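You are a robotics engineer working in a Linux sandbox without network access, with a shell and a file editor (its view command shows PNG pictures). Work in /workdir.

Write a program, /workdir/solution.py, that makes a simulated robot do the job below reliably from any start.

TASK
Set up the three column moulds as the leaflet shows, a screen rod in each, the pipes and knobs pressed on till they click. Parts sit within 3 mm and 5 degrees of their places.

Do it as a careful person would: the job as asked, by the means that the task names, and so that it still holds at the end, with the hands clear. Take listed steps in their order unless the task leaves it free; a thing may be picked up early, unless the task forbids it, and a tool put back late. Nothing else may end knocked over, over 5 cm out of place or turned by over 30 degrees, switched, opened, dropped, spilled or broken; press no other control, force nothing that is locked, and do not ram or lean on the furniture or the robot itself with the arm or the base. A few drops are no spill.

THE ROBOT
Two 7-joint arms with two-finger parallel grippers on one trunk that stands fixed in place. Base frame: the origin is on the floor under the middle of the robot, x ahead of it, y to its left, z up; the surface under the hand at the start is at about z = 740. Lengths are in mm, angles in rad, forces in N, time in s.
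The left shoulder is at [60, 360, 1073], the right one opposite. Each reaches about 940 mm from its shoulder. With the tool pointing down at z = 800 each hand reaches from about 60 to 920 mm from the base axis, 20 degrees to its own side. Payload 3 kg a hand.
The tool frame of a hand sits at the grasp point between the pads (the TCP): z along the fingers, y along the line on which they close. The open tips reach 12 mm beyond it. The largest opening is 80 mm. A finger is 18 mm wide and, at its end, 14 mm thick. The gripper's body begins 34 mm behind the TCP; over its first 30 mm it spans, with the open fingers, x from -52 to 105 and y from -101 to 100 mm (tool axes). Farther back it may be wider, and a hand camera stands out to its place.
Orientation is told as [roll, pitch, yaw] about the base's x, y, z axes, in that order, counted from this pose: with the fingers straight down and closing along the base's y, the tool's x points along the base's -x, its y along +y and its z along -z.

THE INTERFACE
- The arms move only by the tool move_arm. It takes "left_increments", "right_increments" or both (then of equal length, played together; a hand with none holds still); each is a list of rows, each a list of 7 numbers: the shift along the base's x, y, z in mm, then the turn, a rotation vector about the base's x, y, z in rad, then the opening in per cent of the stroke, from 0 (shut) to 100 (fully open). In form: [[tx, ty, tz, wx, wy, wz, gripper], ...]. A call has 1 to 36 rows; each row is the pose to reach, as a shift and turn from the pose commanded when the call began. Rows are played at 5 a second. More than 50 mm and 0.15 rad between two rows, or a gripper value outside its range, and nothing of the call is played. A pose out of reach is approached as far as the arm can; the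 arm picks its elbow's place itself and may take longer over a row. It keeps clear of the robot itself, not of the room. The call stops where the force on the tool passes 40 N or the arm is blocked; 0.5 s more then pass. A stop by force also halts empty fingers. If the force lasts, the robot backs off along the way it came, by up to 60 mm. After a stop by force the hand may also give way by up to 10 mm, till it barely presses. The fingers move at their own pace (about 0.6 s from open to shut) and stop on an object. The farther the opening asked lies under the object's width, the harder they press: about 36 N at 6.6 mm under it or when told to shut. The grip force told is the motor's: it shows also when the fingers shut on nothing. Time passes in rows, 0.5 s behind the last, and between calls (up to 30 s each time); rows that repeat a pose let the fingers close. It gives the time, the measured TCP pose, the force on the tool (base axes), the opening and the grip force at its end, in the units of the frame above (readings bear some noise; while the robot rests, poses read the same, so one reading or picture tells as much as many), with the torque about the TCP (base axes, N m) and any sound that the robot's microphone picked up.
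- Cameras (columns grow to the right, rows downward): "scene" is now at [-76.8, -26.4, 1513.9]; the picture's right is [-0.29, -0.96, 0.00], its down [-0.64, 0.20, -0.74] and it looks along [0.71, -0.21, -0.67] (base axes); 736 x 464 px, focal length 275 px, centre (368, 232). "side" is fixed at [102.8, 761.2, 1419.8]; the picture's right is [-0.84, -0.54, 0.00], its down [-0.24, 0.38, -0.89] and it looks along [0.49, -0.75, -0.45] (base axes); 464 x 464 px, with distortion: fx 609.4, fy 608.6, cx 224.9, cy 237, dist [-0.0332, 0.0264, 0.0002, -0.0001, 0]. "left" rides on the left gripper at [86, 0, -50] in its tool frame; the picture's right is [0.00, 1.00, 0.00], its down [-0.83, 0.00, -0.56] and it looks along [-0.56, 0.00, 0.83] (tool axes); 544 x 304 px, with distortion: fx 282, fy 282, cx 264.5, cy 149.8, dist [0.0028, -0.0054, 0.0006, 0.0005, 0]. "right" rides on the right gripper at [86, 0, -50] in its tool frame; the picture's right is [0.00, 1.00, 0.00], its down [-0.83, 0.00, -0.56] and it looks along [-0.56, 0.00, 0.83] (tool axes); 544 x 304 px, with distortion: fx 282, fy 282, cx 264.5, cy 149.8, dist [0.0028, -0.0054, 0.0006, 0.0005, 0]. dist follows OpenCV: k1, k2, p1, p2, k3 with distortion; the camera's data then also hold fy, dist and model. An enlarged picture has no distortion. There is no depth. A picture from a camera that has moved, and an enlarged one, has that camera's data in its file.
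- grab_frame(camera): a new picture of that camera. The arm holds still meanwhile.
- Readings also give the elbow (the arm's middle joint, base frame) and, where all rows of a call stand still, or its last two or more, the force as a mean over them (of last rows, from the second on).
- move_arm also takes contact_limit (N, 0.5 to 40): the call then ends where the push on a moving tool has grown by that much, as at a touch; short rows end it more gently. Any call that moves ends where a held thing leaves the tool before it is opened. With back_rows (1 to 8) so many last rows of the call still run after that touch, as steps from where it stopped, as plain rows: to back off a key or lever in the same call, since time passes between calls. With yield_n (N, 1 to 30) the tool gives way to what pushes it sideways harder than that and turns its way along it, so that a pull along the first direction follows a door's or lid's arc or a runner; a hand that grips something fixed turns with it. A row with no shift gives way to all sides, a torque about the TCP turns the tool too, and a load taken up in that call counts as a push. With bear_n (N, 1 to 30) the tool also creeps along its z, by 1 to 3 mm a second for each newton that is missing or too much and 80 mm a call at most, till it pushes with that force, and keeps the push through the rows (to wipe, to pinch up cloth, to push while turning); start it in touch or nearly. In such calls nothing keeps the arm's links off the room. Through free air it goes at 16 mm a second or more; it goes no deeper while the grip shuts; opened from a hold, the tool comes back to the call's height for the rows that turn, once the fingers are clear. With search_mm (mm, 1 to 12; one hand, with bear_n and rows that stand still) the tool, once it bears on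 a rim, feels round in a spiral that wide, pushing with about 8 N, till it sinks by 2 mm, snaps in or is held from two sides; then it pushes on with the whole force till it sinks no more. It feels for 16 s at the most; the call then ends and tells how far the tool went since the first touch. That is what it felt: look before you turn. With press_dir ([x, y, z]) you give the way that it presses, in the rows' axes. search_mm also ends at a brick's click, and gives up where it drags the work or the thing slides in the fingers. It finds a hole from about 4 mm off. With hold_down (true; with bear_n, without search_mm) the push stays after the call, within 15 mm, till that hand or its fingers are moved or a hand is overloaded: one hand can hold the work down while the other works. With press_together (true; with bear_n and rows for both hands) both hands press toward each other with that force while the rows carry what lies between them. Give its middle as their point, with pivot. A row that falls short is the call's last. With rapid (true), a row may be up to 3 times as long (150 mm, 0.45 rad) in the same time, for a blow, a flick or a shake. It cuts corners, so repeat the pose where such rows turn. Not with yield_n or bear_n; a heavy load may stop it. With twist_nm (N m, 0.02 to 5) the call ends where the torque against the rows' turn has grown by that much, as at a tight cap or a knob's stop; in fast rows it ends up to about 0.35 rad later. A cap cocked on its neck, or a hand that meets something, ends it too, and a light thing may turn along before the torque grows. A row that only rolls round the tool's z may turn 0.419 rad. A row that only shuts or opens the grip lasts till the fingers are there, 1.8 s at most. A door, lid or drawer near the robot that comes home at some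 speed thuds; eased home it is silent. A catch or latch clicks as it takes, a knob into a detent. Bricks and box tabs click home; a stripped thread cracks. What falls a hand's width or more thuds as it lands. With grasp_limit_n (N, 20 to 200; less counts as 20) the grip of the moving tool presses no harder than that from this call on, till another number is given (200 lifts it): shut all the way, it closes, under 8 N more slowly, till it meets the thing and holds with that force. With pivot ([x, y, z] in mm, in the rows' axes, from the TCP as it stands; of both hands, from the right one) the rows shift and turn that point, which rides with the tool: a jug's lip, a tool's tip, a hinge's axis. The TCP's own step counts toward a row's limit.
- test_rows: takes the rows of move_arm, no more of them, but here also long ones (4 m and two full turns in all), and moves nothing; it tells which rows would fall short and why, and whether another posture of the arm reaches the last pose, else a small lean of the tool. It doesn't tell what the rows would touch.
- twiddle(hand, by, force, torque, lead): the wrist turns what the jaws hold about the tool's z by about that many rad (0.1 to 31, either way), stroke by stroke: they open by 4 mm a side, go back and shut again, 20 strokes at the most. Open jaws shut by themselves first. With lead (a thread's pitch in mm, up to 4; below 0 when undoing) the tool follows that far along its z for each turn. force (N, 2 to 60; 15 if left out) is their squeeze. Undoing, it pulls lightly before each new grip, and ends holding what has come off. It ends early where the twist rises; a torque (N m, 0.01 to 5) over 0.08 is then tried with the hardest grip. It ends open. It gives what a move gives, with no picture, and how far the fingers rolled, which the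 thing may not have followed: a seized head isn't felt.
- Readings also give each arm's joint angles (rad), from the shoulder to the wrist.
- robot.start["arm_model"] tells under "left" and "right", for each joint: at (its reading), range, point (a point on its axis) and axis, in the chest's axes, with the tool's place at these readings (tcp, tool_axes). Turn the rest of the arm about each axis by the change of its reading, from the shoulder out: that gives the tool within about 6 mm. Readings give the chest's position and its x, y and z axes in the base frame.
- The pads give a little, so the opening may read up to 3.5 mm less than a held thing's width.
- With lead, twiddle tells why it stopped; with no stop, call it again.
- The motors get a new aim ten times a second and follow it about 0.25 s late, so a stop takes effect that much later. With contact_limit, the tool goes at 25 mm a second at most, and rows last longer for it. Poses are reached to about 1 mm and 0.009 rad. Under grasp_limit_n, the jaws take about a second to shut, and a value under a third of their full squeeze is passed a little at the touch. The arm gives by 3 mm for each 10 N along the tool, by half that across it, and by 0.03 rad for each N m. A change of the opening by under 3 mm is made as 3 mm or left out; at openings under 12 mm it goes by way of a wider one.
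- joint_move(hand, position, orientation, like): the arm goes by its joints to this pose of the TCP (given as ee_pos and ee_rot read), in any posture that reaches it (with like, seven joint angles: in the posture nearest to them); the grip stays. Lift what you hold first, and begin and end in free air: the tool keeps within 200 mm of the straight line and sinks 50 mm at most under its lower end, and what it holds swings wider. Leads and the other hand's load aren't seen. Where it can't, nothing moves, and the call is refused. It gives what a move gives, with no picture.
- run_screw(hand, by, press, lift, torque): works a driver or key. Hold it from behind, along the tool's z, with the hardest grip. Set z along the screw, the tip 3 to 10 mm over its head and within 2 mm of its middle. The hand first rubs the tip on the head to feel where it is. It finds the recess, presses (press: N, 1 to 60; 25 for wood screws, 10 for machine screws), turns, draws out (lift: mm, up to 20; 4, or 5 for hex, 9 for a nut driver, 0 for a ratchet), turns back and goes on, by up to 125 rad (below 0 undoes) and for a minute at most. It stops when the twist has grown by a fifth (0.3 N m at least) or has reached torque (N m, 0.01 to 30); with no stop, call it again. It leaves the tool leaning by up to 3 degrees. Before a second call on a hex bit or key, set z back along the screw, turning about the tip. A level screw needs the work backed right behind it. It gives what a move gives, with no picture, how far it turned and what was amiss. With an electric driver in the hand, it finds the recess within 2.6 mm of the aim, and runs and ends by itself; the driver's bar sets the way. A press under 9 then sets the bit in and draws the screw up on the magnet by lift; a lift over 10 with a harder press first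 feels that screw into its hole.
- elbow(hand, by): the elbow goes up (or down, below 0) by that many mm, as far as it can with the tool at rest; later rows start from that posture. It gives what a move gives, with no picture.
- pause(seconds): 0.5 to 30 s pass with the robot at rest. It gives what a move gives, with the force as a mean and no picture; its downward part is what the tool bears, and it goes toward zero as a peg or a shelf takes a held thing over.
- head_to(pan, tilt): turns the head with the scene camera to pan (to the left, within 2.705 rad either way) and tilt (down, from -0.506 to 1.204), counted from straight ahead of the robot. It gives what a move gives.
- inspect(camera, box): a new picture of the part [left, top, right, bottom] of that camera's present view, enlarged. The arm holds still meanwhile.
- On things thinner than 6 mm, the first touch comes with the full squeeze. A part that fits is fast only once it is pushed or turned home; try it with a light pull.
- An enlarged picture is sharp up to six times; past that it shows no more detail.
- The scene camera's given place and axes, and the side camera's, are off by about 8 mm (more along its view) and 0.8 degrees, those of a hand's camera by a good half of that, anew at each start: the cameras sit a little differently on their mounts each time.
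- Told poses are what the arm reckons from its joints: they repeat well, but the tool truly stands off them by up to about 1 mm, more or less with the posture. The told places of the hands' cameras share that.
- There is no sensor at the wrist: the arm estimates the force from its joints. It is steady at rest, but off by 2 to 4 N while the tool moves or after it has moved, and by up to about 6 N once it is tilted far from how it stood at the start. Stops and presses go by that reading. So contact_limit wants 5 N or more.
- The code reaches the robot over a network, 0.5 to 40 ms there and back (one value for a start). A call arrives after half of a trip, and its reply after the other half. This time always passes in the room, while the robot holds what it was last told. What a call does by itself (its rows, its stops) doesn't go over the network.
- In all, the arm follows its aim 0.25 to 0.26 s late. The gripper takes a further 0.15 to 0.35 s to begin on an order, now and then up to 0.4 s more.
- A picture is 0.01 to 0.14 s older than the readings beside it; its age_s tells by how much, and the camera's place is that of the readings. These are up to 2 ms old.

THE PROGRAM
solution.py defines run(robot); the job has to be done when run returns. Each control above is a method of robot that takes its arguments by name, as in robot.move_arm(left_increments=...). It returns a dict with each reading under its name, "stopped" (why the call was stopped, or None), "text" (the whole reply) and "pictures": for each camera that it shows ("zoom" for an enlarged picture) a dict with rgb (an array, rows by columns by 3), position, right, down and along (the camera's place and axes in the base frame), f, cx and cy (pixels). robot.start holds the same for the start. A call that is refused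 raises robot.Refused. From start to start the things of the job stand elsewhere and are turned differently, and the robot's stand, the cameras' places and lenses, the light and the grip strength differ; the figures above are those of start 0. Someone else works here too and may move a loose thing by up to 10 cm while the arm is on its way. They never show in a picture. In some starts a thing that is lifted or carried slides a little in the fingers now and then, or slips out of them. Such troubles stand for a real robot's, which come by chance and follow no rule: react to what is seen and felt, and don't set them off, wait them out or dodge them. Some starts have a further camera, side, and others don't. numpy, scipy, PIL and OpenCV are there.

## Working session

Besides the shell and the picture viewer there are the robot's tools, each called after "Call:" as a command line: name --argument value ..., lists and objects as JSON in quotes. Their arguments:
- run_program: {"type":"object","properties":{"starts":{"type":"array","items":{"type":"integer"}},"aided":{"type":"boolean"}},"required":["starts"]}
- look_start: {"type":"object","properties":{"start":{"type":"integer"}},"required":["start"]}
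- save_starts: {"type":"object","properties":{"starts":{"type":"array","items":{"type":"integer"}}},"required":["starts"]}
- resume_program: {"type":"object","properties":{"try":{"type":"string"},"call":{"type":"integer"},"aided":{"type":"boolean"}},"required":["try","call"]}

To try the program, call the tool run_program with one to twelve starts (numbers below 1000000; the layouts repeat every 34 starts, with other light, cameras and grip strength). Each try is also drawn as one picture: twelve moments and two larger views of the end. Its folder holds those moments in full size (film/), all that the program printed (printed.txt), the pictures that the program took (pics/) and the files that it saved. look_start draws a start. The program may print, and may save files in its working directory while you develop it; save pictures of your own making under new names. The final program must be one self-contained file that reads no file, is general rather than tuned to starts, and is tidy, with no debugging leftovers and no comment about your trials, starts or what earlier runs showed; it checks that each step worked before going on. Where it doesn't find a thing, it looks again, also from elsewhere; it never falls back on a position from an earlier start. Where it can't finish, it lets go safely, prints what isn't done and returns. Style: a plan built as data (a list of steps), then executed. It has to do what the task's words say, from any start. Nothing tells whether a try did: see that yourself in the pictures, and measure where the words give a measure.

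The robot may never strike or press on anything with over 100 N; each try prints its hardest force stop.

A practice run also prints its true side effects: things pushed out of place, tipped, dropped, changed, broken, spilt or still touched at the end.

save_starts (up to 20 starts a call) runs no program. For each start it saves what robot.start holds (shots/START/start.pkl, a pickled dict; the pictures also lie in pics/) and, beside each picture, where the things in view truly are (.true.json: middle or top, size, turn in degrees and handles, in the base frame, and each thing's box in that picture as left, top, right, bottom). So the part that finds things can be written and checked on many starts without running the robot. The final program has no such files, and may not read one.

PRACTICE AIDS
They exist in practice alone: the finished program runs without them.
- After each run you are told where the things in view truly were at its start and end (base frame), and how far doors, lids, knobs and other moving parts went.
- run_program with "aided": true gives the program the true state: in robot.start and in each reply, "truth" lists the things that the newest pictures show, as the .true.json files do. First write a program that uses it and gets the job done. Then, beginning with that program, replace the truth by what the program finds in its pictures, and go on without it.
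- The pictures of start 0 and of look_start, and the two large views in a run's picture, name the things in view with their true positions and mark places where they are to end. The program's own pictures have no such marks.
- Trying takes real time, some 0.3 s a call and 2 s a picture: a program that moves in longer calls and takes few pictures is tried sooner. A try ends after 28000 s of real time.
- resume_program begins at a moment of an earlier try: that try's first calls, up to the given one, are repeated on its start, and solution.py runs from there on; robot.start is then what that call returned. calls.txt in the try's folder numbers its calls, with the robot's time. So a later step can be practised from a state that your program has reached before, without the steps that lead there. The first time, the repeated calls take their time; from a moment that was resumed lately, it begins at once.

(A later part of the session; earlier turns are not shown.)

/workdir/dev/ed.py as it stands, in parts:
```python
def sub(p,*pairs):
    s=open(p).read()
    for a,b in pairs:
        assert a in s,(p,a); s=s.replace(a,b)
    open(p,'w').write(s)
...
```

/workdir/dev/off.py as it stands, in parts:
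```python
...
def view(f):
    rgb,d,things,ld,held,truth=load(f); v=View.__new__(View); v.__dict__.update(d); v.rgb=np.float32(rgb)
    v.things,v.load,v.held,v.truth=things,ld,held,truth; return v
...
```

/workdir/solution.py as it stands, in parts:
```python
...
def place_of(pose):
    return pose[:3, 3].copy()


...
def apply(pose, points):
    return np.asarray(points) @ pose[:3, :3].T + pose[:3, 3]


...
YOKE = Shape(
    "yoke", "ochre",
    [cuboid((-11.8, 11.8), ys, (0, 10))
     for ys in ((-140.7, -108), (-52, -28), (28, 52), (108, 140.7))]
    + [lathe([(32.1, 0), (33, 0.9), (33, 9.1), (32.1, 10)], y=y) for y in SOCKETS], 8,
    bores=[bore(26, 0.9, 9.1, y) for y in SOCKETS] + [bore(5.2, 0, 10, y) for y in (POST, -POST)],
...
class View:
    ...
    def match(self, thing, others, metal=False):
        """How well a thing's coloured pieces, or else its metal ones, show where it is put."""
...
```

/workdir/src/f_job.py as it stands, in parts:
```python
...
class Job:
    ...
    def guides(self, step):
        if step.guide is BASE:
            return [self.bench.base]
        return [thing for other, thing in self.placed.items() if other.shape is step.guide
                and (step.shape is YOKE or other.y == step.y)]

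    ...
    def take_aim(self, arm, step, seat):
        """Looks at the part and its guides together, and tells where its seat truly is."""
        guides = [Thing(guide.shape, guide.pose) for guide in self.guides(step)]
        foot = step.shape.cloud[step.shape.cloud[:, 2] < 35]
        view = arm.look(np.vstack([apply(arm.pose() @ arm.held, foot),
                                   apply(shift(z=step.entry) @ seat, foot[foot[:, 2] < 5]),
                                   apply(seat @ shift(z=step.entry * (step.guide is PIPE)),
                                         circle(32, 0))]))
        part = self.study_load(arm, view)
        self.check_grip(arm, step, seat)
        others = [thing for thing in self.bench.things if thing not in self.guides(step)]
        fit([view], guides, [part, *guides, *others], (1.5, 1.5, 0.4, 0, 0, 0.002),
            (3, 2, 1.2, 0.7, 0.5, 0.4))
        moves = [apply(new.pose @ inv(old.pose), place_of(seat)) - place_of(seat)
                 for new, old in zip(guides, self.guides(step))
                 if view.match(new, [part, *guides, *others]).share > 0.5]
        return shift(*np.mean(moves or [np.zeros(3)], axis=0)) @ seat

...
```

View /workdir/runs/041_start139/v0088_aim.jpg

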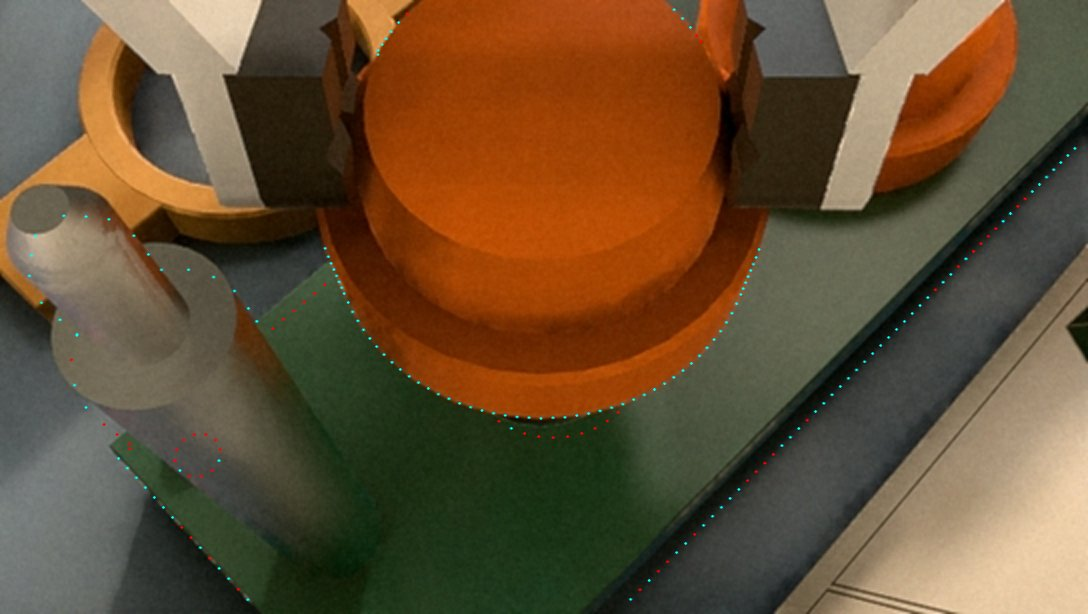

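```bash
cd /workdir && grep -A3 -B2 " aim \[0. 0. 0.\]" runs/031_start78/log.txt runs/041_start28/log.txt | cut -c1-200; grep -B2 -A3 "0.18 0.54" runs/027_start40/log.txt | cut -c1-200; cat dev/wrap.py | head -150
```

```text
runs/031_start78/log.txt-  47    73    held [-0.12  0.    0.64] [-0. -1.  1.] w 42.4 grip 30.7
runs/031_start78/log.txt-  49    78    inhand [-0.27 -0.22  0.51] [ 5.  1. -1.] 0.53 1.00 true[826.0, -310.0, 801.0] tilt 1 d=[-0.03  0.27  0.21]
runs/031_start78/log.txt:  49    78    aim [0. 0. 0.] ['0.26 0.39']
runs/031_start78/log.txt-  53    82    lined F [-1.5  0.1  0.1] foot [-0.17 -0.5  13.11] tilt 3 w 42.4
runs/031_start78/log.txt-  54    84    lower True F [-1.4 -1.5  2.6] foot [-0.16 -0.36  0.61] tilt 3 w 42.4
runs/031_start78/log.txt-  54    84    let go F [-1.4 -1.5  2.6] foot [-0.16 -0.36  0.61] tilt 3 w 42.4
--
runs/031_start78/log.txt-  84   142    held [0.23 0.25 0.16] [6. 2. 2.] w 42.9 grip 30.9
runs/031_start78/log.txt-  86   148    inhand [-0.14  0.09  0.14] [7. 6. 0.] 0.59 1.00 true[826.0, -389.0, 801.0] tilt 1 d=[0.23 0.03 0.25]
runs/031_start78/log.txt:  86   148    aim [0. 0. 0.] ['0.31 0.33']
runs/031_start78/log.txt-  90   152    lined F [-1.8 -2.3 -3. ] foot [-0.66  0.63 12.95] tilt 1 w 42.9
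runs/031_start78/log.txt-  91   153    lower True F [-1.5 -4.3  1. ] foot [-0.34 -0.44  0.55] tilt 2 w 42.9
runs/031_start78/log.txt-  91   153    let go F [-1.5 -4.3  1. ] foot [-0.34 -0.44  0.55] tilt 2 w 42.9
--
runs/041_start28/log.txt-  49    84    held [ 0.14 -0.    0.68] [ 1. -1. -3.] w 42.8 grip 30.7 q [ 0.28  1.12  0.27  1.1  -0.09  0.93  1.63]
runs/041_start28/log.txt-  52    93    inhand [0.34 0.23 0.02] [ 4. -1.  1.] 0.56 1.00 true[825.0, -311.0, 801.0] tilt 0 d=[0.98 1.15 0.23]
runs/041_start28/log.txt:  52    93    aim [0. 0. 0.] ['0.19 0.44']
runs/041_start28/log.txt-  56    97    lined F [ 0.5  1.4 -0.1] foot [ 0.12  0.19 13.33] tilt 1 w 42.8
runs/041_start28/log.txt-  57    98    lower True F [0.2 2.9 2.3] foot [-0.18  0.69 -0.27] tilt 1 w 42.8
runs/041_start28/log.txt-  57    98    let go F [0.2 2.9 2.3] foot [-0.18  0.69 -0.27] tilt 1 w 42.8
  47    80    held [-0.13 -0.    0.85] [ 2.  1. -6.] w 42.1 grip 32.2
  49    86    inhand [-0.46 -0.04  0.05] [ 6.  4. -1.] 0.55 1.00 true[825.0, -310.0, 801.0] tilt 0 d=[0.57 0.76 0.15]
  49    86    aim [-0.55 -0.9   0.03] ['0.18 0.54']
  53    90    lined F [-0.6  0.8 -0.7] foot [-0.02 -0.36 13.22] tilt 1 w 42.1
  55    92    lower True F [-1.4  0.8  2.6] foot [ 0.18  0.24 -0.08] tilt 1 w 42.1
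  55    92    let go F [-1.4  0.8  2.6] foot [ 0.18  0.24 -0.08] tilt 1 w 42.1


# ================================================================ development wrapper
import pickle, time, base64, zlib, traceback
np.set_printoptions(precision=2, suppress=True, linewidth=200)
SH = {s.name: s for s in [*KIT, BASE]}
class D: calls = 0; t = 0; truth = None; n = 0; job = None; seen = {}; shots = []
def log(*a):
    with open('log.txt', 'a') as h: print('%4d %5.0f' % (D.calls, D.t), *a, file=h)
_print = print
def print(*a, **k):
    if 'file' not in k: log('PRINT', *a)
    _print(*a, **k)
class Spy:
    def __init__(s, robot): s.r = robot; s.start = robot.start; s.Refused = robot.Refused
    def __getattr__(s, name):
        def call(**k):
            r = getattr(s.r, name)(**k); D.calls += 1; D.t = r.get('t', D.t)
            if r.get('truth'): D.truth = r['truth']
            x = [l for l in r['text'].split('\n') if l.startswith(('heard', 'stops'))]
            x = [l for l in x if l.startswith('heard')]
            if (r.get('stopped') and 'by as much' not in r['stopped']) or x: log('      !', (r.get('stopped') or '')[:400], x, *([r['text'][:1200]] if 'its limit' in (r.get('stopped') or '') else []))
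            return r
        return call
def draw(v, things, others=None, window=0.6):
    im = np.uint8(v.rgb).copy(); k = 2
    im = cv2.resize(im, None, fx=k, fy=k, interpolation=cv2.INTER_CUBIC)
    for t in things:
        e, _ = v.edges(t, window, v.cover([o for o in (things if others is None else others) if o is not t]))
        if e is None: continue
        for u, w, g in zip(v.project(e.points), e.weights, e.gaps):
            cv2.circle(im, tuple(np.int32(((u + .5) * k - .5) * 16)), 12, (0, 255, 255) if w > .25 and abs(g) < window else (255, 0, 0), -1, cv2.LINE_AA, 4)
    return cv2.rotate(im, cv2.ROTATE_180)
def save(im, tag): cv2.imwrite('v%04d_%s.jpg' % (D.calls, tag), im[..., ::-1], [cv2.IMWRITE_JPEG_QUALITY, 85])
def tdiff(t):
    c = [x for x in D.truth or [] if x['name'].split()[-1] == t.shape.name]
    if not c: return ''
    mid = apply(t.pose, (0, 0, t.shape.height / 2)); x = min(c, key=lambda x: norm(mid - x['centre']))
    return 'true%s tilt %s d=%s' % (x['centre'], x.get('tilt'), mid - x['centre'])
def patch(cls, name):
    def deco(f):
        old = getattr(cls, name)
        setattr(cls, name, lambda self, *a, **k: f(old, self, *a, **k))
    return deco
def six(p): return '%s %s' % (place_of(p), (turn_of(p) * 1000).round())
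def foot(arm): return arm.pose() @ arm.held
class Pk(pickle.Pickler):
    def persistent_id(s, o):
        if isinstance(o, Shape): return o.name
        if isinstance(o, Spy): return 'robot'
        if o is _Job: return 'class _Job'
        if isinstance(o, type) and globals().get(o.__name__) is o and o.__module__ == _Job.__module__: return 'class ' + o.__name__
def dump(o, f):
    with open(f, 'wb') as h: Pk(h).dump(o)
@patch(Job, 'survey')
def _(old, s):
    t0 = time.process_time(); old(s); b = s.bench
    log('survey cpu %.0f' % (time.process_time() - t0), 'base', six(b.base.pose), 'cam', six(s.right.camera.error), 'missing', [k.name for k in KIT if b.missing(k)])
    log(' '.join('%s%s' % (t.shape.name[0], place_of(t.pose)[:2].round(1)) for t in b.loose()))
@patch(Job, 'calibrate_left')
def _(old, s): old(s); log('left cam', six(s.left.camera.error))
@patch(Job, 'perform')
def _(old, s, step):
    if step in s.placed: return
    keep = [(a.reply, a.wide) for a in s.arms]
    for a in s.arms:
        a.reply = {k: v for k, v in a.reply.items() if k not in ('pictures', 'truth')}; a.wide = dict(a.wide, rgb=np.zeros(a.wide['rgb'].shape, np.uint8))
    dump(s, 'state_%04d.pkl' % D.calls)
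    log('== STEP', PLAN.index(step), step.shape.name, step.y); old(s, step)
@patch(Job, 'fetch')
def _(old, s, leg):
    log('fetch', leg.arm.side, leg.thing.shape.name, place_of(leg.source)[:2], 'lean %.2f' % tilt_of(leg.grip @ DOWN), 'hold', leg.hold.width, leg.hold.short, 'final' if leg.final else place_of(leg.goal)[:2], 'cost %.0f' % leg.cost)
    old(s, leg); a = leg.arm
    log('   held', six(a.held @ leg.grip), 'w', a.reading('gripper_width'), 'grip', a.reading('gripper_force'), 'q', a.reading('joint angles'))
@patch(Job, 'sight')
def _(old, s, leg, things):
    p = leg.thing.pose
    try: return old(s, leg, things)
    finally:
        m = D.view.match(leg.thing, s.bench.things)
        log('   sight', place_of(leg.thing.pose)[:2] - place_of(p)[:2], '%.2f %.2f' % m, tdiff(leg.thing))
        if m.share < .7 or len(things) > 1: save(draw(D.view, s.bench.things, window=1), 'sight')
@patch(Arm, 'look')
def _(old, s, points=None):
    D.view = v = old(s, points)
    if VERBOSE: log('      look q', s.reading('joint angles'))
    if KEEP: dump((np.uint8(v.rgb), {k: x for k, x in v.__dict__.items() if k != 'rgb'}, D.job.bench and D.job.bench.things, s.load, s.held, D.truth), 'view_%04d.pkl' % D.calls)
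    return v
@patch(Job, 'study_load')
def _(old, s, arm, view):
    h = arm.held
    try: part = old(s, arm, view)
    except Trouble: save(draw(view, [Thing(arm.load.shape, view.tool @ h)]), 'lost'); raise
    a, b = view.tool @ h, part.pose
    log('   inhand', place_of(b) - place_of(a), (turn_of(b @ inv(a)) * 1000).round(), '%.2f %.2f' % view.match(part, []), tdiff(part))
    D.part = part; return part
@patch(Job, 'take_aim')
def _(old, s, arm, step, seat):
    g = old(s, arm, step, seat); d = shift(*place_of(g) - place_of(seat))
    G = [Thing(t.shape, d @ t.pose) for t in s.guides(step)]; O = [D.part, *G] + [t for t in s.bench.things if t not in s.guides(step)]
    log('   aim', place_of(d), ['%.2f %.2f' % D.view.match(t, O) for t in G]); D.goal = g
    save(draw(D.view, [D.part, *G], O), 'aim'); return g
def state(a):
    o = 'F %s' % a.reading('force')
    if a.load and getattr(D, 'goal', None) is not None and distance(foot(a), D.goal) < 20: o += ' foot %s tilt %.0f' % (place_of(foot(a)) - place_of(D.goal), 1000 * tilt_of(foot(a)))
    else: o += ' tcp %s' % place_of(a.pose())
    return o + ' w %.1f' % a.reading('gripper_width')
@patch(Job, 'thread')
def _(old, s, arm, *a):
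    t0, f0 = arm.reading('ft_torque'), arm.reading('force'); r = old(s, arm, *a)
    log('   thread', r, 'dT', arm.reading('ft_torque') - t0, 'dF', arm.reading('force') - f0, state(arm)); return r
@patch(Job, 'line_up')
def _(old, s, arm, *a): old(s, arm, *a); log('   lined', state(arm))
@patch(Arm, 'lower')
def _(old, s, *a, **k): r = old(s, *a, **k); log('   lower', r, state(s)); return r
@patch(Arm, 'play')
def _(old, s, poses, **k):
    r = old(s, poses, **k)
    if getattr(D, 'pressing', 0): D.fs.append(round(float(s.reading('force')[2])))
    return r
@patch(Arm, 'press')
def _(old, s, *a, **k):
    D.pressing, D.fs = 1, []; r = old(s, *a, **k); D.pressing = 0; log('   press', D.fs, s.snapped, state(s)); return r
@patch(Arm, 'grips')
def _(old, s, hold):
    r = old(s, hold)
    if not r: log('   NOGRIP', state(s), 'aim', place_of(s.aim), 'q', s.reading('joint angles'))
    return r
_fit = fit
def fit(views, things, *a, **k):
    _fit(views, things, *a, **k); D.fitted = things[0]
@patch(Job, 'check_seat')
def _(old, s, arm, part):
    seat = part.pose; D.fitted = part
    try: old(s, arm, part)
    finally:
        t = D.fitted; O = [o for o in s.bench.things if o is not part]
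        log('   seat', place_of(t.pose) - place_of(seat), (turn_of(t.pose @ inv(seat)) * 1000).round(), '%.2f %.2f' % D.view.match(t, O), tdiff(t))
        save(draw(D.view, [t], O), 'seat')
@patch(Arm, 'untwist')
def _(old, s):
    q, p = s.reading('joint angles'), s.pose(); old(s)
    log('   UNTWIST', s.side, q, '>', s.reading('joint angles'), 'tool moved', place_of(s.pose()) - place_of(p))
@patch(Planner, 'shut_in')
def _(old, s, *a):
    r = old(s, *a)
    if r: log('   SHUT IN', [(t.shape.name, place_of(t.pose)[:2]) for t in r])
    return r
@patch(Job, 'find_missing')
def _(old, s):
```

```bash
cd /workdir && python - <<'EOF'
import sys; sys.path.insert(0,'dev')
from ed import sub
sub('src/f_job.py',
("""        moves = [apply(new.pose @ inv(old.pose), place_of(seat)) - place_of(seat)
                 for new, old in zip(guides, self.guides(step))
                 if view.match(new, [part, *guides, *others]).share > 0.5]
""",
"""        enough = 0.5 if step.shape is YOKE else 0.75
        moves = [apply(new.pose @ inv(old.pose), place_of(seat)) - place_of(seat)
                 for new, old in zip(guides, self.guides(step))
                 if view.match(new, [part, *guides, *others]).share > enough]
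"""))
EOF
python build.py dev && grep -n "enough = " solution.py
```

```text
1976 lines
1645:        enough = 0.5 if step.shape is YOKE else 0.75
```

Call:
run_program --starts '[103,181,194,198,149,165,147,173,126,176,139,222]' --aided true

```text
start 103: the program ran to its end; ended at 602 s after 395 calls; force stops 0; side effects: none; picture: runs/042_start103/film.png
truly, at the start (base frame, mm): foot bung middle [652.0, 20.0, 757.0], turned -95.0 degrees; flower screen rod middle [612.0, -464.0, 811.0], turned -124.0 degrees; guide lid middle [657.0, -616.0, 750.0], turned -98.0 degrees; foot bung middle [734.0, 3.0, 757.0], turned -91.0 degrees; flower screen rod middle [745.0, -499.0, 811.0], turned -100.0 degrees; guide lid middle [748.0, -595.0, 750.0], turned -79.0 degrees; foot bung middle [884.0, 32.0, 757.0], turned -92.0 degrees; flower screen rod middle [834.0, -482.0, 811.0], turned -116.0 degrees; guide lid middle [838.0, -606.0, 750.0], turned -85.0 degrees; pipe yoke middle [706.0, -311.0, 745.0], turned -84.0 degrees; mould pipe middle [609.0, -144.0, 795.0], turned -30.0 degrees; pull knob middle [593.0, -253.0, 751.0], turned -7.0 degrees; mould pipe middle [735.0, -116.0, 795.0], turned -6.0 degrees; pull knob middle [612.0, -328.0, 751.0], turned 10.0 degrees; mould pipe middle [849.0, -65.0, 795.0], turned -3.0 degrees; pull knob middle [623.0, -397.0, 751.0], turned 8.0 degrees
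truly, at the end (base frame, mm): foot bung middle [824.0, -231.0, 765.0], turned -80.0 degrees; flower screen rod middle [823.0, -231.0, 853.0], turned -109.0 degrees; guide lid middle [824.0, -230.0, 882.0], turned -37.0 degrees; foot bung middle [824.0, -311.0, 765.0], turned 62.0 degrees; flower screen rod middle [823.0, -311.0, 853.0], turned -100.0 degrees; guide lid middle [824.0, -311.0, 882.0], turned -26.0 degrees; foot bung middle [824.0, -391.0, 765.0], turned -12.0 degrees; flower screen rod middle [823.0, -391.0, 853.0], turned -33.0 degrees; guide lid middle [823.0, -391.0, 882.0], turned -106.0 degrees; pipe yoke middle [824.0, -311.0, 835.0], turned -90.0 degrees; mould pipe middle [824.0, -391.0, 825.0], turned -88.0 degrees; pull knob middle [823.0, -231.0, 923.0], turned 23.0 degrees; mould pipe middle [824.0, -231.0, 825.0], turned 20.0 degrees; pull knob middle [823.0, -391.0, 923.0], turned 10.0 degrees; mould pipe middle [824.0, -311.0, 825.0], turned -57.0 degrees; pull knob middle [823.0, -311.0, 923.0], turned 55.0 degrees
Trying again, as the lid left the fingers.
END placed 16 real 964 s cpu 50

start 181: the program ran to its end; ended at 691 s after 437 calls; force stops 0; side effects: none; picture: runs/042_start181/film.png
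truly, at the start (base frame, mm): foot bung middle [636.0, 33.0, 757.0], turned -92.0 degrees; flower screen rod middle [612.0, -456.0, 811.0], turned -69.0 degrees; guide lid middle [654.0, -614.0, 750.0], turned -90.0 degrees; foot bung middle [738.0, -11.0, 757.0], turned -93.0 degrees; flower screen rod middle [716.0, -515.0, 811.0], turned -100.0 degrees; guide lid middle [731.0, -635.0, 750.0], turned -94.0 degrees; foot bung middle [869.0, -6.0, 757.0], turned -109.0 degrees; flower screen rod middle [846.0, -482.0, 811.0], turned -109.0 degrees; guide lid middle [817.0, -659.0, 750.0], turned -107.0 degrees; pipe yoke middle [739.0, -312.0, 745.0], turned -80.0 degrees; mould pipe middle [595.0, -133.0, 795.0], turned -1.0 degrees; pull knob middle [609.0, -233.0, 751.0], turned -16.0 degrees; mould pipe middle [670.0, -107.0, 795.0], turned 16.0 degrees; pull knob middle [653.0, -240.0, 751.0], turned -1.0 degrees; mould pipe middle [882.0, -104.0, 795.0], turned 3.0 degrees; pull knob middle [645.0, -363.0, 751.0], turned -21.0 degrees
truly, at the end (base frame, mm): foot bung middle [825.0, -231.0, 765.0], turned -107.0 degrees; flower screen rod middle [825.0, -231.0, 853.0], turned -54.0 degrees; guide lid middle [825.0, -231.0, 882.0], turned -34.0 degrees; foot bung middle [824.0, -389.0, 765.0], turned -7.0 degrees; flower screen rod middle [824.0, -310.0, 853.0], turned -83.0 degrees; guide lid middle [824.0, -310.0, 882.0], turned -35.0 degrees; foot bung middle [824.0, -310.0, 765.0], turned -73.0 degrees; flower screen rod middle [825.0, -389.0, 853.0], turned -48.0 degrees; guide lid middle [825.0, -389.0, 882.0], turned -120.0 degrees; pipe yoke middle [824.0, -310.0, 835.0], turned -90.0 degrees; mould pipe middle [825.0, -231.0, 825.0], turned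 26.0 degrees; pull knob middle [825.0, -389.0, 923.0], turned -25.0 degrees; mould pipe middle [824.0, -310.0, 825.0], turned 47.0 degrees; pull knob middle [824.0, -310.0, 923.0], turned 11.0 degrees; mould pipe middle [824.0, -389.0, 825.0], turned 40.0 degrees; pull knob middle [825.0, -231.0, 923.0], turned -12.0 degrees
Trying again, as the bung left the fingers.
END placed 16 real 1121 s cpu 72

start 194: the program ran to its end; ended at 551 s after 359 calls; force stops 0; side effects: none; picture: runs/042_start194/film.png
truly, at the start (base frame, mm): foot bung middle [623.0, -14.0, 757.0], turned -107.0 degrees; flower screen rod middle [633.0, -536.0, 811.0], turned -102.0 degrees; guide lid middle [627.0, -616.0, 750.0], turned -107.0 degrees; foot bung middle [751.0, -15.0, 757.0], turned -107.0 degrees; flower screen rod middle [657.0, -441.0, 811.0], turned -61.0 degrees; guide lid middle [728.0, -594.0, 750.0], turned -109.0 degrees; foot bung middle [865.0, 15.0, 757.0], turned -84.0 degrees; flower screen rod middle [822.0, -512.0, 811.0], turned -84.0 degrees; guide lid middle [826.0, -593.0, 750.0], turned -81.0 degrees; pipe yoke middle [740.0, -331.0, 745.0], turned -88.0 degrees; mould pipe middle [616.0, -153.0, 795.0], turned -5.0 degrees; pull knob middle [612.0, -252.0, 751.0], turned 38.0 degrees; mould pipe middle [748.0, -119.0, 795.0], turned -1.0 degrees; pull knob middle [589.0, -329.0, 751.0], turned 21.0 degrees; mould pipe middle [879.0, -91.0, 795.0], turned 15.0 degrees; pull knob middle [657.0, -300.0, 751.0], turned -32.0 degrees
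truly, at the end (base frame, mm): foot bung middle [825.0, -231.0, 765.0], turned -122.0 degrees; flower screen rod middle [824.0, -309.0, 853.0], turned -78.0 degrees; guide lid middle [825.0, -231.0, 882.0], turned -52.0 degrees; foot bung middle [825.0, -309.0, 765.0], turned 156.0 degrees; flower screen rod middle [824.0, -231.0, 853.0], turned -75.0 degrees; guide lid middle [825.0, -309.0, 882.0], turned -59.0 degrees; foot bung middle [826.0, -390.0, 765.0], turned -101.0 degrees; flower screen rod middle [825.0, -390.0, 853.0], turned -40.0 degrees; guide lid middle [826.0, -390.0, 882.0], turned -111.0 degrees; pipe yoke middle [825.0, -310.0, 835.0], turned -90.0 degrees; mould pipe middle [825.0, -231.0, 825.0], turned 18.0 degrees; pull knob middle [824.0, -309.0, 923.0], turned 18.0 degrees; mould pipe middle [825.0, -309.0, 825.0], turned 65.0 degrees; pull knob middle [825.0, -390.0, 923.0], turned 20.0 degrees; mould pipe middle [826.0, -390.0, 825.0], turned 47.0 degrees; pull knob middle [824.0, -231.0, 923.0], turned -15.0 degrees
END placed 16 real 934 s cpu 42

start 198: the program ran to its end; ended at 574 s after 373 calls; force stops 0; side effects: none; picture: runs/042_start198/film.png
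truly, at the start (base frame, mm): foot bung middle [650.0, -11.0, 757.0], turned -100.0 degrees; flower screen rod middle [608.0, -485.0, 811.0], turned -65.0 degrees; guide lid middle [737.0, -702.0, 750.0], turned -65.0 degrees; foot bung middle [739.0, -4.0, 757.0], turned -90.0 degrees; flower screen rod middle [759.0, -519.0, 811.0], turned -72.0 degrees; guide lid middle [708.0, -598.0, 750.0], turned -87.0 degrees; foot bung middle [866.0, -14.0, 757.0], turned -81.0 degrees; flower screen rod middle [850.0, -528.0, 811.0], turned -110.0 degrees; guide lid middle [836.0, -623.0, 750.0], turned -85.0 degrees; pipe yoke middle [715.0, -329.0, 745.0], turned -82.0 degrees; mould pipe middle [610.0, -182.0, 795.0], turned -23.0 degrees; pull knob middle [577.0, -243.0, 751.0], turned 1.0 degrees; mould pipe middle [718.0, -115.0, 795.0], turned -6.0 degrees; pull knob middle [621.0, -244.0, 751.0], turned -17.0 degrees; mould pipe middle [792.0, -126.0, 795.0], turned -3.0 degrees; pull knob middle [598.0, -341.0, 751.0], turned 3.0 degrees
truly, at the end (base frame, mm): foot bung middle [825.0, -230.0, 765.0], turned -111.0 degrees; flower screen rod middle [825.0, -231.0, 853.0], turned -48.0 degrees; guide lid middle [825.0, -390.0, 882.0], turned -38.0 degrees; foot bung middle [825.0, -310.0, 765.0], turned 6.0 degrees; flower screen rod middle [825.0, -310.0, 853.0], turned -72.0 degrees; guide lid middle [825.0, -231.0, 882.0], turned -34.0 degrees; foot bung middle [825.0, -390.0, 765.0], turned -96.0 degrees; flower screen rod middle [824.0, -390.0, 853.0], turned -80.0 degrees; guide lid middle [825.0, -311.0, 882.0], turned -35.0 degrees; pipe yoke middle [825.0, -311.0, 835.0], turned -90.0 degrees; mould pipe middle [825.0, -230.0, 825.0], turned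 15.0 degrees; pull knob middle [824.0, -390.0, 923.0], turned -15.0 degrees; mould pipe middle [825.0, -310.0, 825.0], turned 42.0 degrees; pull knob middle [825.0, -310.0, 923.0], turned -17.0 degrees; mould pipe middle [825.0, -390.0, 825.0], turned -24.0 degrees; pull knob middle [825.0, -231.0, 923.0], turned 4.0 degrees
Trying again, as a part is not where it was.
END placed 16 real 979 s cpu 48

start 149: the program ran to its end; ended at 500 s after 339 calls; force stops 0; side effects: none; picture: runs/042_start149/film.png
truly, at the start (base frame, mm): foot bung middle [607.0, 0.0, 757.0], turned -82.0 degrees; flower screen rod middle [611.0, -457.0, 811.0], turned -59.0 degrees; guide lid middle [641.0, -665.0, 750.0], turned -90.0 degrees; foot bung middle [689.0, 22.0, 757.0], turned -81.0 degrees; flower screen rod middle [717.0, -493.0, 811.0], turned -91.0 degrees; guide lid middle [755.0, -588.0, 750.0], turned -82.0 degrees; foot bung middle [831.0, -8.0, 757.0], turned -123.0 degrees; flower screen rod middle [808.0, -490.0, 811.0], turned -105.0 degrees; guide lid middle [832.0, -656.0, 750.0], turned -88.0 degrees; pipe yoke middle [712.0, -313.0, 745.0], turned -89.0 degrees; mould pipe middle [624.0, -147.0, 795.0], turned 9.0 degrees; pull knob middle [685.0, -134.0, 751.0], turned 23.0 degrees; mould pipe middle [749.0, -115.0, 795.0], turned 1.0 degrees; pull knob middle [610.0, -295.0, 751.0], turned -9.0 degrees; mould pipe middle [828.0, -124.0, 795.0], turned 0.0 degrees; pull knob middle [604.0, -342.0, 751.0], turned 31.0 degrees
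truly, at the end (base frame, mm): foot bung middle [825.0, -230.0, 765.0], turned -92.0 degrees; flower screen rod middle [824.0, -230.0, 853.0], turned -45.0 degrees; guide lid middle [824.0, -390.0, 882.0], turned -94.0 degrees; foot bung middle [825.0, -310.0, 765.0], turned -107.0 degrees; flower screen rod middle [824.0, -310.0, 853.0], turned -82.0 degrees; guide lid middle [825.0, -230.0, 882.0], turned -30.0 degrees; foot bung middle [824.0, -390.0, 765.0], turned -146.0 degrees; flower screen rod middle [823.0, -390.0, 853.0], turned -165.0 degrees; guide lid middle [825.0, -310.0, 882.0], turned -35.0 degrees; pipe yoke middle [824.0, -310.0, 835.0], turned -90.0 degrees; mould pipe middle [825.0, -230.0, 825.0], turned 37.0 degrees; pull knob middle [824.0, -230.0, 923.0], turned 8.0 degrees; mould pipe middle [825.0, -310.0, 825.0], turned 73.0 degrees; pull knob middle [824.0, -310.0, 923.0], turned -69.0 degrees; mould pipe middle [824.0, -390.0, 825.0], turned 6.0 degrees; pull knob middle [823.0, -390.0, 923.0], turned 27.0 degrees
END placed 16 real 875 s cpu 39

start 165: the program ran to its end; ended at 551 s after 362 calls; force stops 0; side effects: none; picture: runs/042_start165/film.png
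truly, at the start (base frame, mm): foot bung middle [642.0, -9.0, 757.0], turned -119.0 degrees; flower screen rod middle [644.0, -460.0, 811.0], turned -91.0 degrees; guide lid middle [635.0, -617.0, 750.0], turned -104.0 degrees; foot bung middle [733.0, 18.0, 757.0], turned -94.0 degrees; flower screen rod middle [718.0, -515.0, 811.0], turned -77.0 degrees; guide lid middle [750.0, -654.0, 750.0], turned -98.0 degrees; foot bung middle [864.0, -6.0, 757.0], turned -112.0 degrees; flower screen rod middle [787.0, -534.0, 811.0], turned -83.0 degrees; guide lid middle [830.0, -610.0, 750.0], turned -90.0 degrees; pipe yoke middle [736.0, -320.0, 745.0], turned -85.0 degrees; mould pipe middle [611.0, -112.0, 795.0], turned 8.0 degrees; pull knob middle [615.0, -182.0, 751.0], turned 17.0 degrees; mould pipe middle [726.0, -81.0, 795.0], turned -4.0 degrees; pull knob middle [631.0, -247.0, 751.0], turned 6.0 degrees; mould pipe middle [818.0, -111.0, 795.0], turned 29.0 degrees; pull knob middle [590.0, -363.0, 751.0], turned -10.0 degrees
truly, at the end (base frame, mm): foot bung middle [825.0, -230.0, 765.0], turned 3.0 degrees; flower screen rod middle [824.0, -231.0, 853.0], turned -76.0 degrees; guide lid middle [824.0, -310.0, 882.0], turned -45.0 degrees; foot bung middle [825.0, -310.0, 765.0], turned 19.0 degrees; flower screen rod middle [824.0, -310.0, 853.0], turned -62.0 degrees; guide lid middle [824.0, -389.0, 882.0], turned -113.0 degrees; foot bung middle [825.0, -390.0, 765.0], turned 164.0 degrees; flower screen rod middle [824.0, -390.0, 853.0], turned -100.0 degrees; guide lid middle [825.0, -230.0, 882.0], turned -42.0 degrees; pipe yoke middle [825.0, -311.0, 835.0], turned -90.0 degrees; mould pipe middle [825.0, -310.0, 825.0], turned 53.0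 degrees; pull knob middle [824.0, -390.0, 923.0], turned 0.0 degrees; mould pipe middle [825.0, -230.0, 825.0], turned 29.0 degrees; pull knob middle [824.0, -310.0, 923.0], turned 50.0 degrees; mould pipe middle [825.0, -390.0, 825.0], turned 31.0 degrees; pull knob middle [824.0, -231.0, 923.0], turned -2.0 degrees
END placed 16 real 894 s cpu 40

start 147: the program ran to its end; ended at 560 s after 370 calls; force stops 0; side effects: none; picture: runs/042_start147/film.png
truly, at the start (base frame, mm): foot bung middle [636.0, 33.0, 757.0], turned -92.0 degrees; flower screen rod middle [612.0, -456.0, 811.0], turned -69.0 degrees; guide lid middle [654.0, -614.0, 750.0], turned -90.0 degrees; foot bung middle [738.0, -11.0, 757.0], turned -93.0 degrees; flower screen rod middle [716.0, -515.0, 811.0], turned -100.0 degrees; guide lid middle [731.0, -635.0, 750.0], turned -94.0 degrees; foot bung middle [869.0, -6.0, 757.0], turned -109.0 degrees; flower screen rod middle [846.0, -482.0, 811.0], turned -109.0 degrees; guide lid middle [817.0, -659.0, 750.0], turned -107.0 degrees; pipe yoke middle [739.0, -312.0, 745.0], turned -80.0 degrees; mould pipe middle [595.0, -133.0, 795.0], turned -1.0 degrees; pull knob middle [609.0, -233.0, 751.0], turned -16.0 degrees; mould pipe middle [670.0, -107.0, 795.0], turned 16.0 degrees; pull knob middle [653.0, -240.0, 751.0], turned -1.0 degrees; mould pipe middle [882.0, -104.0, 795.0], turned 3.0 degrees; pull knob middle [645.0, -363.0, 751.0], turned -21.0 degrees
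truly, at the end (base frame, mm): foot bung middle [826.0, -230.0, 765.0], turned -105.0 degrees; flower screen rod middle [825.0, -231.0, 853.0], turned -54.0 degrees; guide lid middle [825.0, -231.0, 882.0], turned -39.0 degrees; foot bung middle [826.0, -310.0, 765.0], turned -151.0 degrees; flower screen rod middle [826.0, -310.0, 853.0], turned -86.0 degrees; guide lid middle [826.0, -311.0, 882.0], turned -40.0 degrees; foot bung middle [826.0, -389.0, 765.0], turned -82.0 degrees; flower screen rod middle [825.0, -389.0, 853.0], turned -50.0 degrees; guide lid middle [825.0, -389.0, 882.0], turned -124.0 degrees; pipe yoke middle [826.0, -311.0, 835.0], turned -90.0 degrees; mould pipe middle [826.0, -310.0, 825.0], turned 34.0 degrees; pull knob middle [825.0, -389.0, 923.0], turned -31.0 degrees; mould pipe middle [826.0, -230.0, 825.0], turned 46.0 degrees; pull knob middle [826.0, -310.0, 923.0], turned 17.0 degrees; mould pipe middle [826.0, -389.0, 825.0], turned 35.0 degrees; pull knob middle [825.0, -231.0, 923.0], turned -16.0 degrees
Trying again, as a part is not where it was.
END placed 16 real 928 s cpu 45

start 173: the program ran to its end; ended at 547 s after 357 calls; force stops 0; side effects: none; picture: runs/042_start173/film.png
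truly, at the start (base frame, mm): foot bung middle [621.0, 18.0, 757.0], turned -122.0 degrees; flower screen rod middle [639.0, -537.0, 811.0], turned -75.0 degrees; guide lid middle [637.0, -656.0, 750.0], turned -93.0 degrees; foot bung middle [731.0, -13.0, 757.0], turned -92.0 degrees; flower screen rod middle [635.0, -460.0, 811.0], turned -82.0 degrees; guide lid middle [726.0, -616.0, 750.0], turned -77.0 degrees; foot bung middle [859.0, -7.0, 757.0], turned -108.0 degrees; flower screen rod middle [807.0, -536.0, 811.0], turned -116.0 degrees; guide lid middle [825.0, -623.0, 750.0], turned -81.0 degrees; pipe yoke middle [736.0, -308.0, 745.0], turned -89.0 degrees; mould pipe middle [627.0, -83.0, 795.0], turned -9.0 degrees; pull knob middle [670.0, -193.0, 751.0], turned -5.0 degrees; mould pipe middle [737.0, -108.0, 795.0], turned 27.0 degrees; pull knob middle [591.0, -214.0, 751.0], turned -3.0 degrees; mould pipe middle [840.0, -121.0, 795.0], turned 5.0 degrees; pull knob middle [639.0, -369.0, 751.0], turned -23.0 degrees
truly, at the end (base frame, mm): foot bung middle [825.0, -230.0, 765.0], turned -61.0 degrees; flower screen rod middle [824.0, -309.0, 853.0], turned -32.0 degrees; guide lid middle [824.0, -389.0, 882.0], turned -103.0 degrees; foot bung middle [825.0, -310.0, 765.0], turned -116.0 degrees; flower screen rod middle [823.0, -389.0, 853.0], turned -75.0 degrees; guide lid middle [824.0, -230.0, 882.0], turned -24.0 degrees; foot bung middle [825.0, -390.0, 765.0], turned -82.0 degrees; flower screen rod middle [824.0, -230.0, 853.0], turned -134.0 degrees; guide lid middle [825.0, -310.0, 882.0], turned -32.0 degrees; pipe yoke middle [825.0, -309.0, 835.0], turned -90.0 degrees; mould pipe middle [825.0, -230.0, 825.0], turned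 20.0 degrees; pull knob middle [823.0, -389.0, 923.0], turned -16.0 degrees; mould pipe middle [825.0, -310.0, 825.0], turned 87.0 degrees; pull knob middle [824.0, -230.0, 923.0], turned -11.0 degrees; mould pipe middle [825.0, -390.0, 825.0], turned 15.0 degrees; pull knob middle [824.0, -309.0, 923.0], turned -15.0 degrees
Trying again, as a part is not where it was.
END placed 16 real 908 s cpu 49

start 126: the program ran to its end; ended at 639 s after 418 calls; force stops 0; side effects: none; picture: runs/042_start126/film.png
truly, at the start (base frame, mm): foot bung middle [623.0, -14.0, 757.0], turned -107.0 degrees; flower screen rod middle [633.0, -536.0, 811.0], turned -102.0 degrees; guide lid middle [627.0, -616.0, 750.0], turned -107.0 degrees; foot bung middle [751.0, -15.0, 757.0], turned -107.0 degrees; flower screen rod middle [657.0, -441.0, 811.0], turned -61.0 degrees; guide lid middle [728.0, -594.0, 750.0], turned -109.0 degrees; foot bung middle [865.0, 15.0, 757.0], turned -84.0 degrees; flower screen rod middle [822.0, -512.0, 811.0], turned -84.0 degrees; guide lid middle [826.0, -593.0, 750.0], turned -81.0 degrees; pipe yoke middle [740.0, -331.0, 745.0], turned -88.0 degrees; mould pipe middle [616.0, -153.0, 795.0], turned -5.0 degrees; pull knob middle [612.0, -252.0, 751.0], turned 38.0 degrees; mould pipe middle [748.0, -119.0, 795.0], turned -1.0 degrees; pull knob middle [589.0, -329.0, 751.0], turned 21.0 degrees; mould pipe middle [879.0, -91.0, 795.0], turned 15.0 degrees; pull knob middle [657.0, -300.0, 751.0], turned -32.0 degrees
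truly, at the end (base frame, mm): foot bung middle [826.0, -230.0, 765.0], turned -120.0 degrees; flower screen rod middle [824.0, -310.0, 853.0], turned -78.0 degrees; guide lid middle [826.0, -230.0, 882.0], turned -53.0 degrees; foot bung middle [824.0, -310.0, 765.0], turned 153.0 degrees; flower screen rod middle [826.0, -231.0, 853.0], turned -79.0 degrees; guide lid middle [824.0, -310.0, 882.0], turned -57.0 degrees; foot bung middle [825.0, -390.0, 765.0], turned -97.0 degrees; flower screen rod middle [824.0, -389.0, 853.0], turned -39.0 degrees; guide lid middle [824.0, -390.0, 882.0], turned -101.0 degrees; pipe yoke middle [825.0, -311.0, 835.0], turned -90.0 degrees; mould pipe middle [826.0, -230.0, 825.0], turned 26.0 degrees; pull knob middle [824.0, -310.0, 923.0], turned 16.0 degrees; mould pipe middle [824.0, -310.0, 825.0], turned 67.0 degrees; pull knob middle [824.0, -389.0, 923.0], turned 16.0 degrees; mould pipe middle [825.0, -390.0, 825.0], turned 44.0 degrees; pull knob middle [826.0, -231.0, 923.0], turned 0.0 degrees
Trying again, as a part is not where it was.
Trying again, as the yoke left the fingers.
END placed 16 real 1020 s cpu 61

start 176: the program ran to its end; ended at 590 s after 376 calls; force stops 0; side effects: none; picture: runs/042_start176/film.png
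truly, at the start (base frame, mm): foot bung middle [614.0, 10.0, 757.0], turned -59.0 degrees; flower screen rod middle [637.0, -464.0, 811.0], turned -85.0 degrees; guide lid middle [659.0, -673.0, 750.0], turned -91.0 degrees; foot bung middle [745.0, 3.0, 757.0], turned -105.0 degrees; flower screen rod middle [737.0, -536.0, 811.0], turned -90.0 degrees; guide lid middle [634.0, -588.0, 750.0], turned -83.0 degrees; foot bung middle [866.0, -14.0, 757.0], turned -69.0 degrees; flower screen rod middle [815.0, -489.0, 811.0], turned -116.0 degrees; guide lid middle [814.0, -651.0, 750.0], turned -90.0 degrees; pipe yoke middle [714.0, -339.0, 745.0], turned -87.0 degrees; mould pipe middle [650.0, -75.0, 795.0], turned 9.0 degrees; pull knob middle [643.0, -233.0, 751.0], turned 32.0 degrees; mould pipe middle [727.0, -111.0, 795.0], turned 2.0 degrees; pull knob middle [630.0, -293.0, 751.0], turned 20.0 degrees; mould pipe middle [860.0, -113.0, 795.0], turned 27.0 degrees; pull knob middle [602.0, -347.0, 751.0], turned -5.0 degrees
truly, at the end (base frame, mm): foot bung middle [825.0, -231.0, 765.0], turned 16.0 degrees; flower screen rod middle [824.0, -231.0, 853.0], turned -70.0 degrees; guide lid middle [824.0, -390.0, 882.0], turned -84.0 degrees; foot bung middle [825.0, -310.0, 765.0], turned -136.0 degrees; flower screen rod middle [824.0, -311.0, 853.0], turned -74.0 degrees; guide lid middle [824.0, -310.0, 882.0], turned -9.0 degrees; foot bung middle [824.0, -391.0, 765.0], turned -77.0 degrees; flower screen rod middle [823.0, -391.0, 853.0], turned 177.0 degrees; guide lid middle [825.0, -231.0, 882.0], turned -31.0 degrees; pipe yoke middle [825.0, -311.0, 835.0], turned -90.0 degrees; mould pipe middle [825.0, -310.0, 825.0], turned 40.0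 degrees; pull knob middle [824.0, -311.0, 923.0], turned -6.0 degrees; mould pipe middle [825.0, -231.0, 825.0], turned 51.0 degrees; pull knob middle [823.0, -391.0, 923.0], turned 13.0 degrees; mould pipe middle [824.0, -391.0, 825.0], turned 49.0 degrees; pull knob middle [824.0, -231.0, 923.0], turned -28.0 degrees
END placed 16 real 970 s cpu 59

start 139: the program ran to its end; ended at 559 s after 370 calls; force stops 0; side effects: none; picture: runs/042_start139/film.png
truly, at the start (base frame, mm): foot bung middle [621.0, 18.0, 757.0], turned -122.0 degrees; flower screen rod middle [639.0, -537.0, 811.0], turned -75.0 degrees; guide lid middle [637.0, -656.0, 750.0], turned -93.0 degrees; foot bung middle [731.0, -13.0, 757.0], turned -92.0 degrees; flower screen rod middle [635.0, -460.0, 811.0], turned -82.0 degrees; guide lid middle [726.0, -616.0, 750.0], turned -77.0 degrees; foot bung middle [859.0, -7.0, 757.0], turned -108.0 degrees; flower screen rod middle [807.0, -536.0, 811.0], turned -116.0 degrees; guide lid middle [825.0, -623.0, 750.0], turned -81.0 degrees; pipe yoke middle [736.0, -308.0, 745.0], turned -89.0 degrees; mould pipe middle [627.0, -83.0, 795.0], turned -9.0 degrees; pull knob middle [670.0, -193.0, 751.0], turned -5.0 degrees; mould pipe middle [737.0, -108.0, 795.0], turned 27.0 degrees; pull knob middle [591.0, -214.0, 751.0], turned -3.0 degrees; mould pipe middle [840.0, -121.0, 795.0], turned 5.0 degrees; pull knob middle [639.0, -369.0, 751.0], turned -23.0 degrees
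truly, at the end (base frame, mm): foot bung middle [826.0, -231.0, 765.0], turned -123.0 degrees; flower screen rod middle [825.0, -311.0, 853.0], turned -32.0 degrees; guide lid middle [824.0, -390.0, 882.0], turned -101.0 degrees; foot bung middle [826.0, -311.0, 765.0], turned -121.0 degrees; flower screen rod middle [824.0, -390.0, 853.0], turned -77.0 degrees; guide lid middle [825.0, -231.0, 882.0], turned -29.0 degrees; foot bung middle [825.0, -390.0, 765.0], turned -138.0 degrees; flower screen rod middle [825.0, -232.0, 853.0], turned -131.0 degrees; guide lid middle [826.0, -311.0, 882.0], turned -28.0 degrees; pipe yoke middle [825.0, -311.0, 835.0], turned -90.0 degrees; mould pipe middle [826.0, -231.0, 825.0], turned 14.0 degrees; pull knob middle [824.0, -390.0, 923.0], turned -18.0 degrees; mould pipe middle [826.0, -311.0, 825.0], turned 75.0 degrees; pull knob middle [825.0, -232.0, 923.0], turned -11.0 degrees; mould pipe middle [825.0, -390.0, 825.0], turned 15.0 degrees; pull knob middle [825.0, -311.0, 923.0], turned -14.0 degrees
Trying again, as a part is not where it was.
END placed 16 real 987 s cpu 53

start 222: the program ran to its end; ended at 527 s after 352 calls; force stops 0; side effects: none; picture: runs/042_start222/film.png
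truly, at the start (base frame, mm): foot bung middle [605.0, 15.0, 757.0], turned -102.0 degrees; flower screen rod middle [665.0, -487.0, 811.0], turned -116.0 degrees; guide lid middle [607.0, -611.0, 750.0], turned -105.0 degrees; foot bung middle [693.0, 2.0, 757.0], turned -78.0 degrees; flower screen rod middle [756.0, -514.0, 811.0], turned -60.0 degrees; guide lid middle [700.0, -617.0, 750.0], turned -88.0 degrees; foot bung middle [797.0, -10.0, 757.0], turned -57.0 degrees; flower screen rod middle [881.0, -563.0, 811.0], turned -101.0 degrees; guide lid middle [807.0, -597.0, 750.0], turned -104.0 degrees; pipe yoke middle [740.0, -295.0, 745.0], turned -83.0 degrees; mould pipe middle [598.0, -139.0, 795.0], turned 9.0 degrees; pull knob middle [621.0, -199.0, 751.0], turned 11.0 degrees; mould pipe middle [703.0, -100.0, 795.0], turned 28.0 degrees; pull knob middle [624.0, -246.0, 751.0], turned 3.0 degrees; mould pipe middle [879.0, -117.0, 795.0], turned -20.0 degrees; pull knob middle [641.0, -415.0, 751.0], turned 4.0 degrees
truly, at the end (base frame, mm): foot bung middle [825.0, -230.0, 765.0], turned -60.0 degrees; flower screen rod middle [824.0, -230.0, 853.0], turned -101.0 degrees; guide lid middle [824.0, -230.0, 882.0], turned -44.0 degrees; foot bung middle [825.0, -389.0, 765.0], turned -177.0 degrees; flower screen rod middle [824.0, -311.0, 853.0], turned -67.0 degrees; guide lid middle [825.0, -311.0, 882.0], turned -34.0 degrees; foot bung middle [825.0, -310.0, 765.0], turned -106.0 degrees; flower screen rod middle [824.0, -389.0, 853.0], turned -92.0 degrees; guide lid middle [825.0, -389.0, 882.0], turned -122.0 degrees; pipe yoke middle [824.0, -310.0, 835.0], turned -90.0 degrees; mould pipe middle [825.0, -230.0, 825.0], turned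 31.0 degrees; pull knob middle [824.0, -311.0, 923.0], turned -64.0 degrees; mould pipe middle [825.0, -310.0, 825.0], turned 56.0 degrees; pull knob middle [824.0, -389.0, 923.0], turned -9.0 degrees; mould pipe middle [825.0, -389.0, 825.0], turned 39.0 degrees; pull knob middle [824.0, -230.0, 923.0], turned 13.0 degrees
Trying again, as a part is not where it was.
END placed 16 real 878 s cpu 42
```

```bash
cd /workdir && cp -r src src_042 && for d in runs/042_*; do echo "== $d lowerFalse: $(grep -c 'lower False' $d/log.txt) thread: $(grep -c 'thread' $d/log.txt) threadFalse: $(grep -c 'thread False' $d/log.txt) aims: $(grep -c ' aim ' $d/log.txt) fetch: $(grep -c ' fetch ' $d/log.txt) identify: $(grep -c identify $d/log.txt)"; grep -h '  ! [a-z]' $d/log.txt | cut -c1-200 | head -3; done; grep -h "press" runs/042_*/log.txt | awk '{print}' | sed 's/.*press \[//; s/\].*//' | awk -F', ' '{m=0; for(i=1;i<=NF;i++) if($i+0>m) m=$i+0; print m}' | sort -n | uniq -c
```

```text
== runs/042_start103 lowerFalse: 0 thread: 1 threadFalse: 0 aims: 17 fetch: 20 identify: 1
 267   433       ! stopped in row 4 (right hand): the held thing left the tool; the commanded pose is now the measured one []
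== runs/042_start126 lowerFalse: 0 thread: 1 threadFalse: 0 aims: 17 fetch: 20 identify: 6
 229   358       ! stopped in row 8 (right hand): the held thing left the tool; the commanded pose is now the measured one []
== runs/042_start139 lowerFalse: 0 thread: 1 threadFalse: 0 aims: 16 fetch: 19 identify: 1
== runs/042_start147 lowerFalse: 0 thread: 1 threadFalse: 0 aims: 16 fetch: 19 identify: 1
== runs/042_start149 lowerFalse: 1 thread: 1 threadFalse: 0 aims: 16 fetch: 17 identify: 0
== runs/042_start165 lowerFalse: 0 thread: 1 threadFalse: 0 aims: 16 fetch: 18 identify: 0
== runs/042_start173 lowerFalse: 1 thread: 1 threadFalse: 0 aims: 16 fetch: 18 identify: 1
== runs/042_start176 lowerFalse: 0 thread: 1 threadFalse: 0 aims: 16 fetch: 19 identify: 0
== runs/042_start181 lowerFalse: 0 thread: 1 threadFalse: 0 aims: 17 fetch: 22 identify: 4
  49    84       ! stopped in row 14 (right hand): the held thing left the tool; the commanded pose is now the measured one ['heard: thud']
== runs/042_start194 lowerFalse: 0 thread: 1 threadFalse: 0 aims: 16 fetch: 18 identify: 0
== runs/042_start198 lowerFalse: 1 thread: 1 threadFalse: 0 aims: 16 fetch: 19 identify: 1
== runs/042_start222 lowerFalse: 1 thread: 1 threadFalse: 0 aims: 16 fetch: 18 identify: 1
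      3 13
      3 14
      8 15
      7 16
      2 17
      5 18
      3 19
      7 20
     10 21
     11 22
     11 23
      2 24
```

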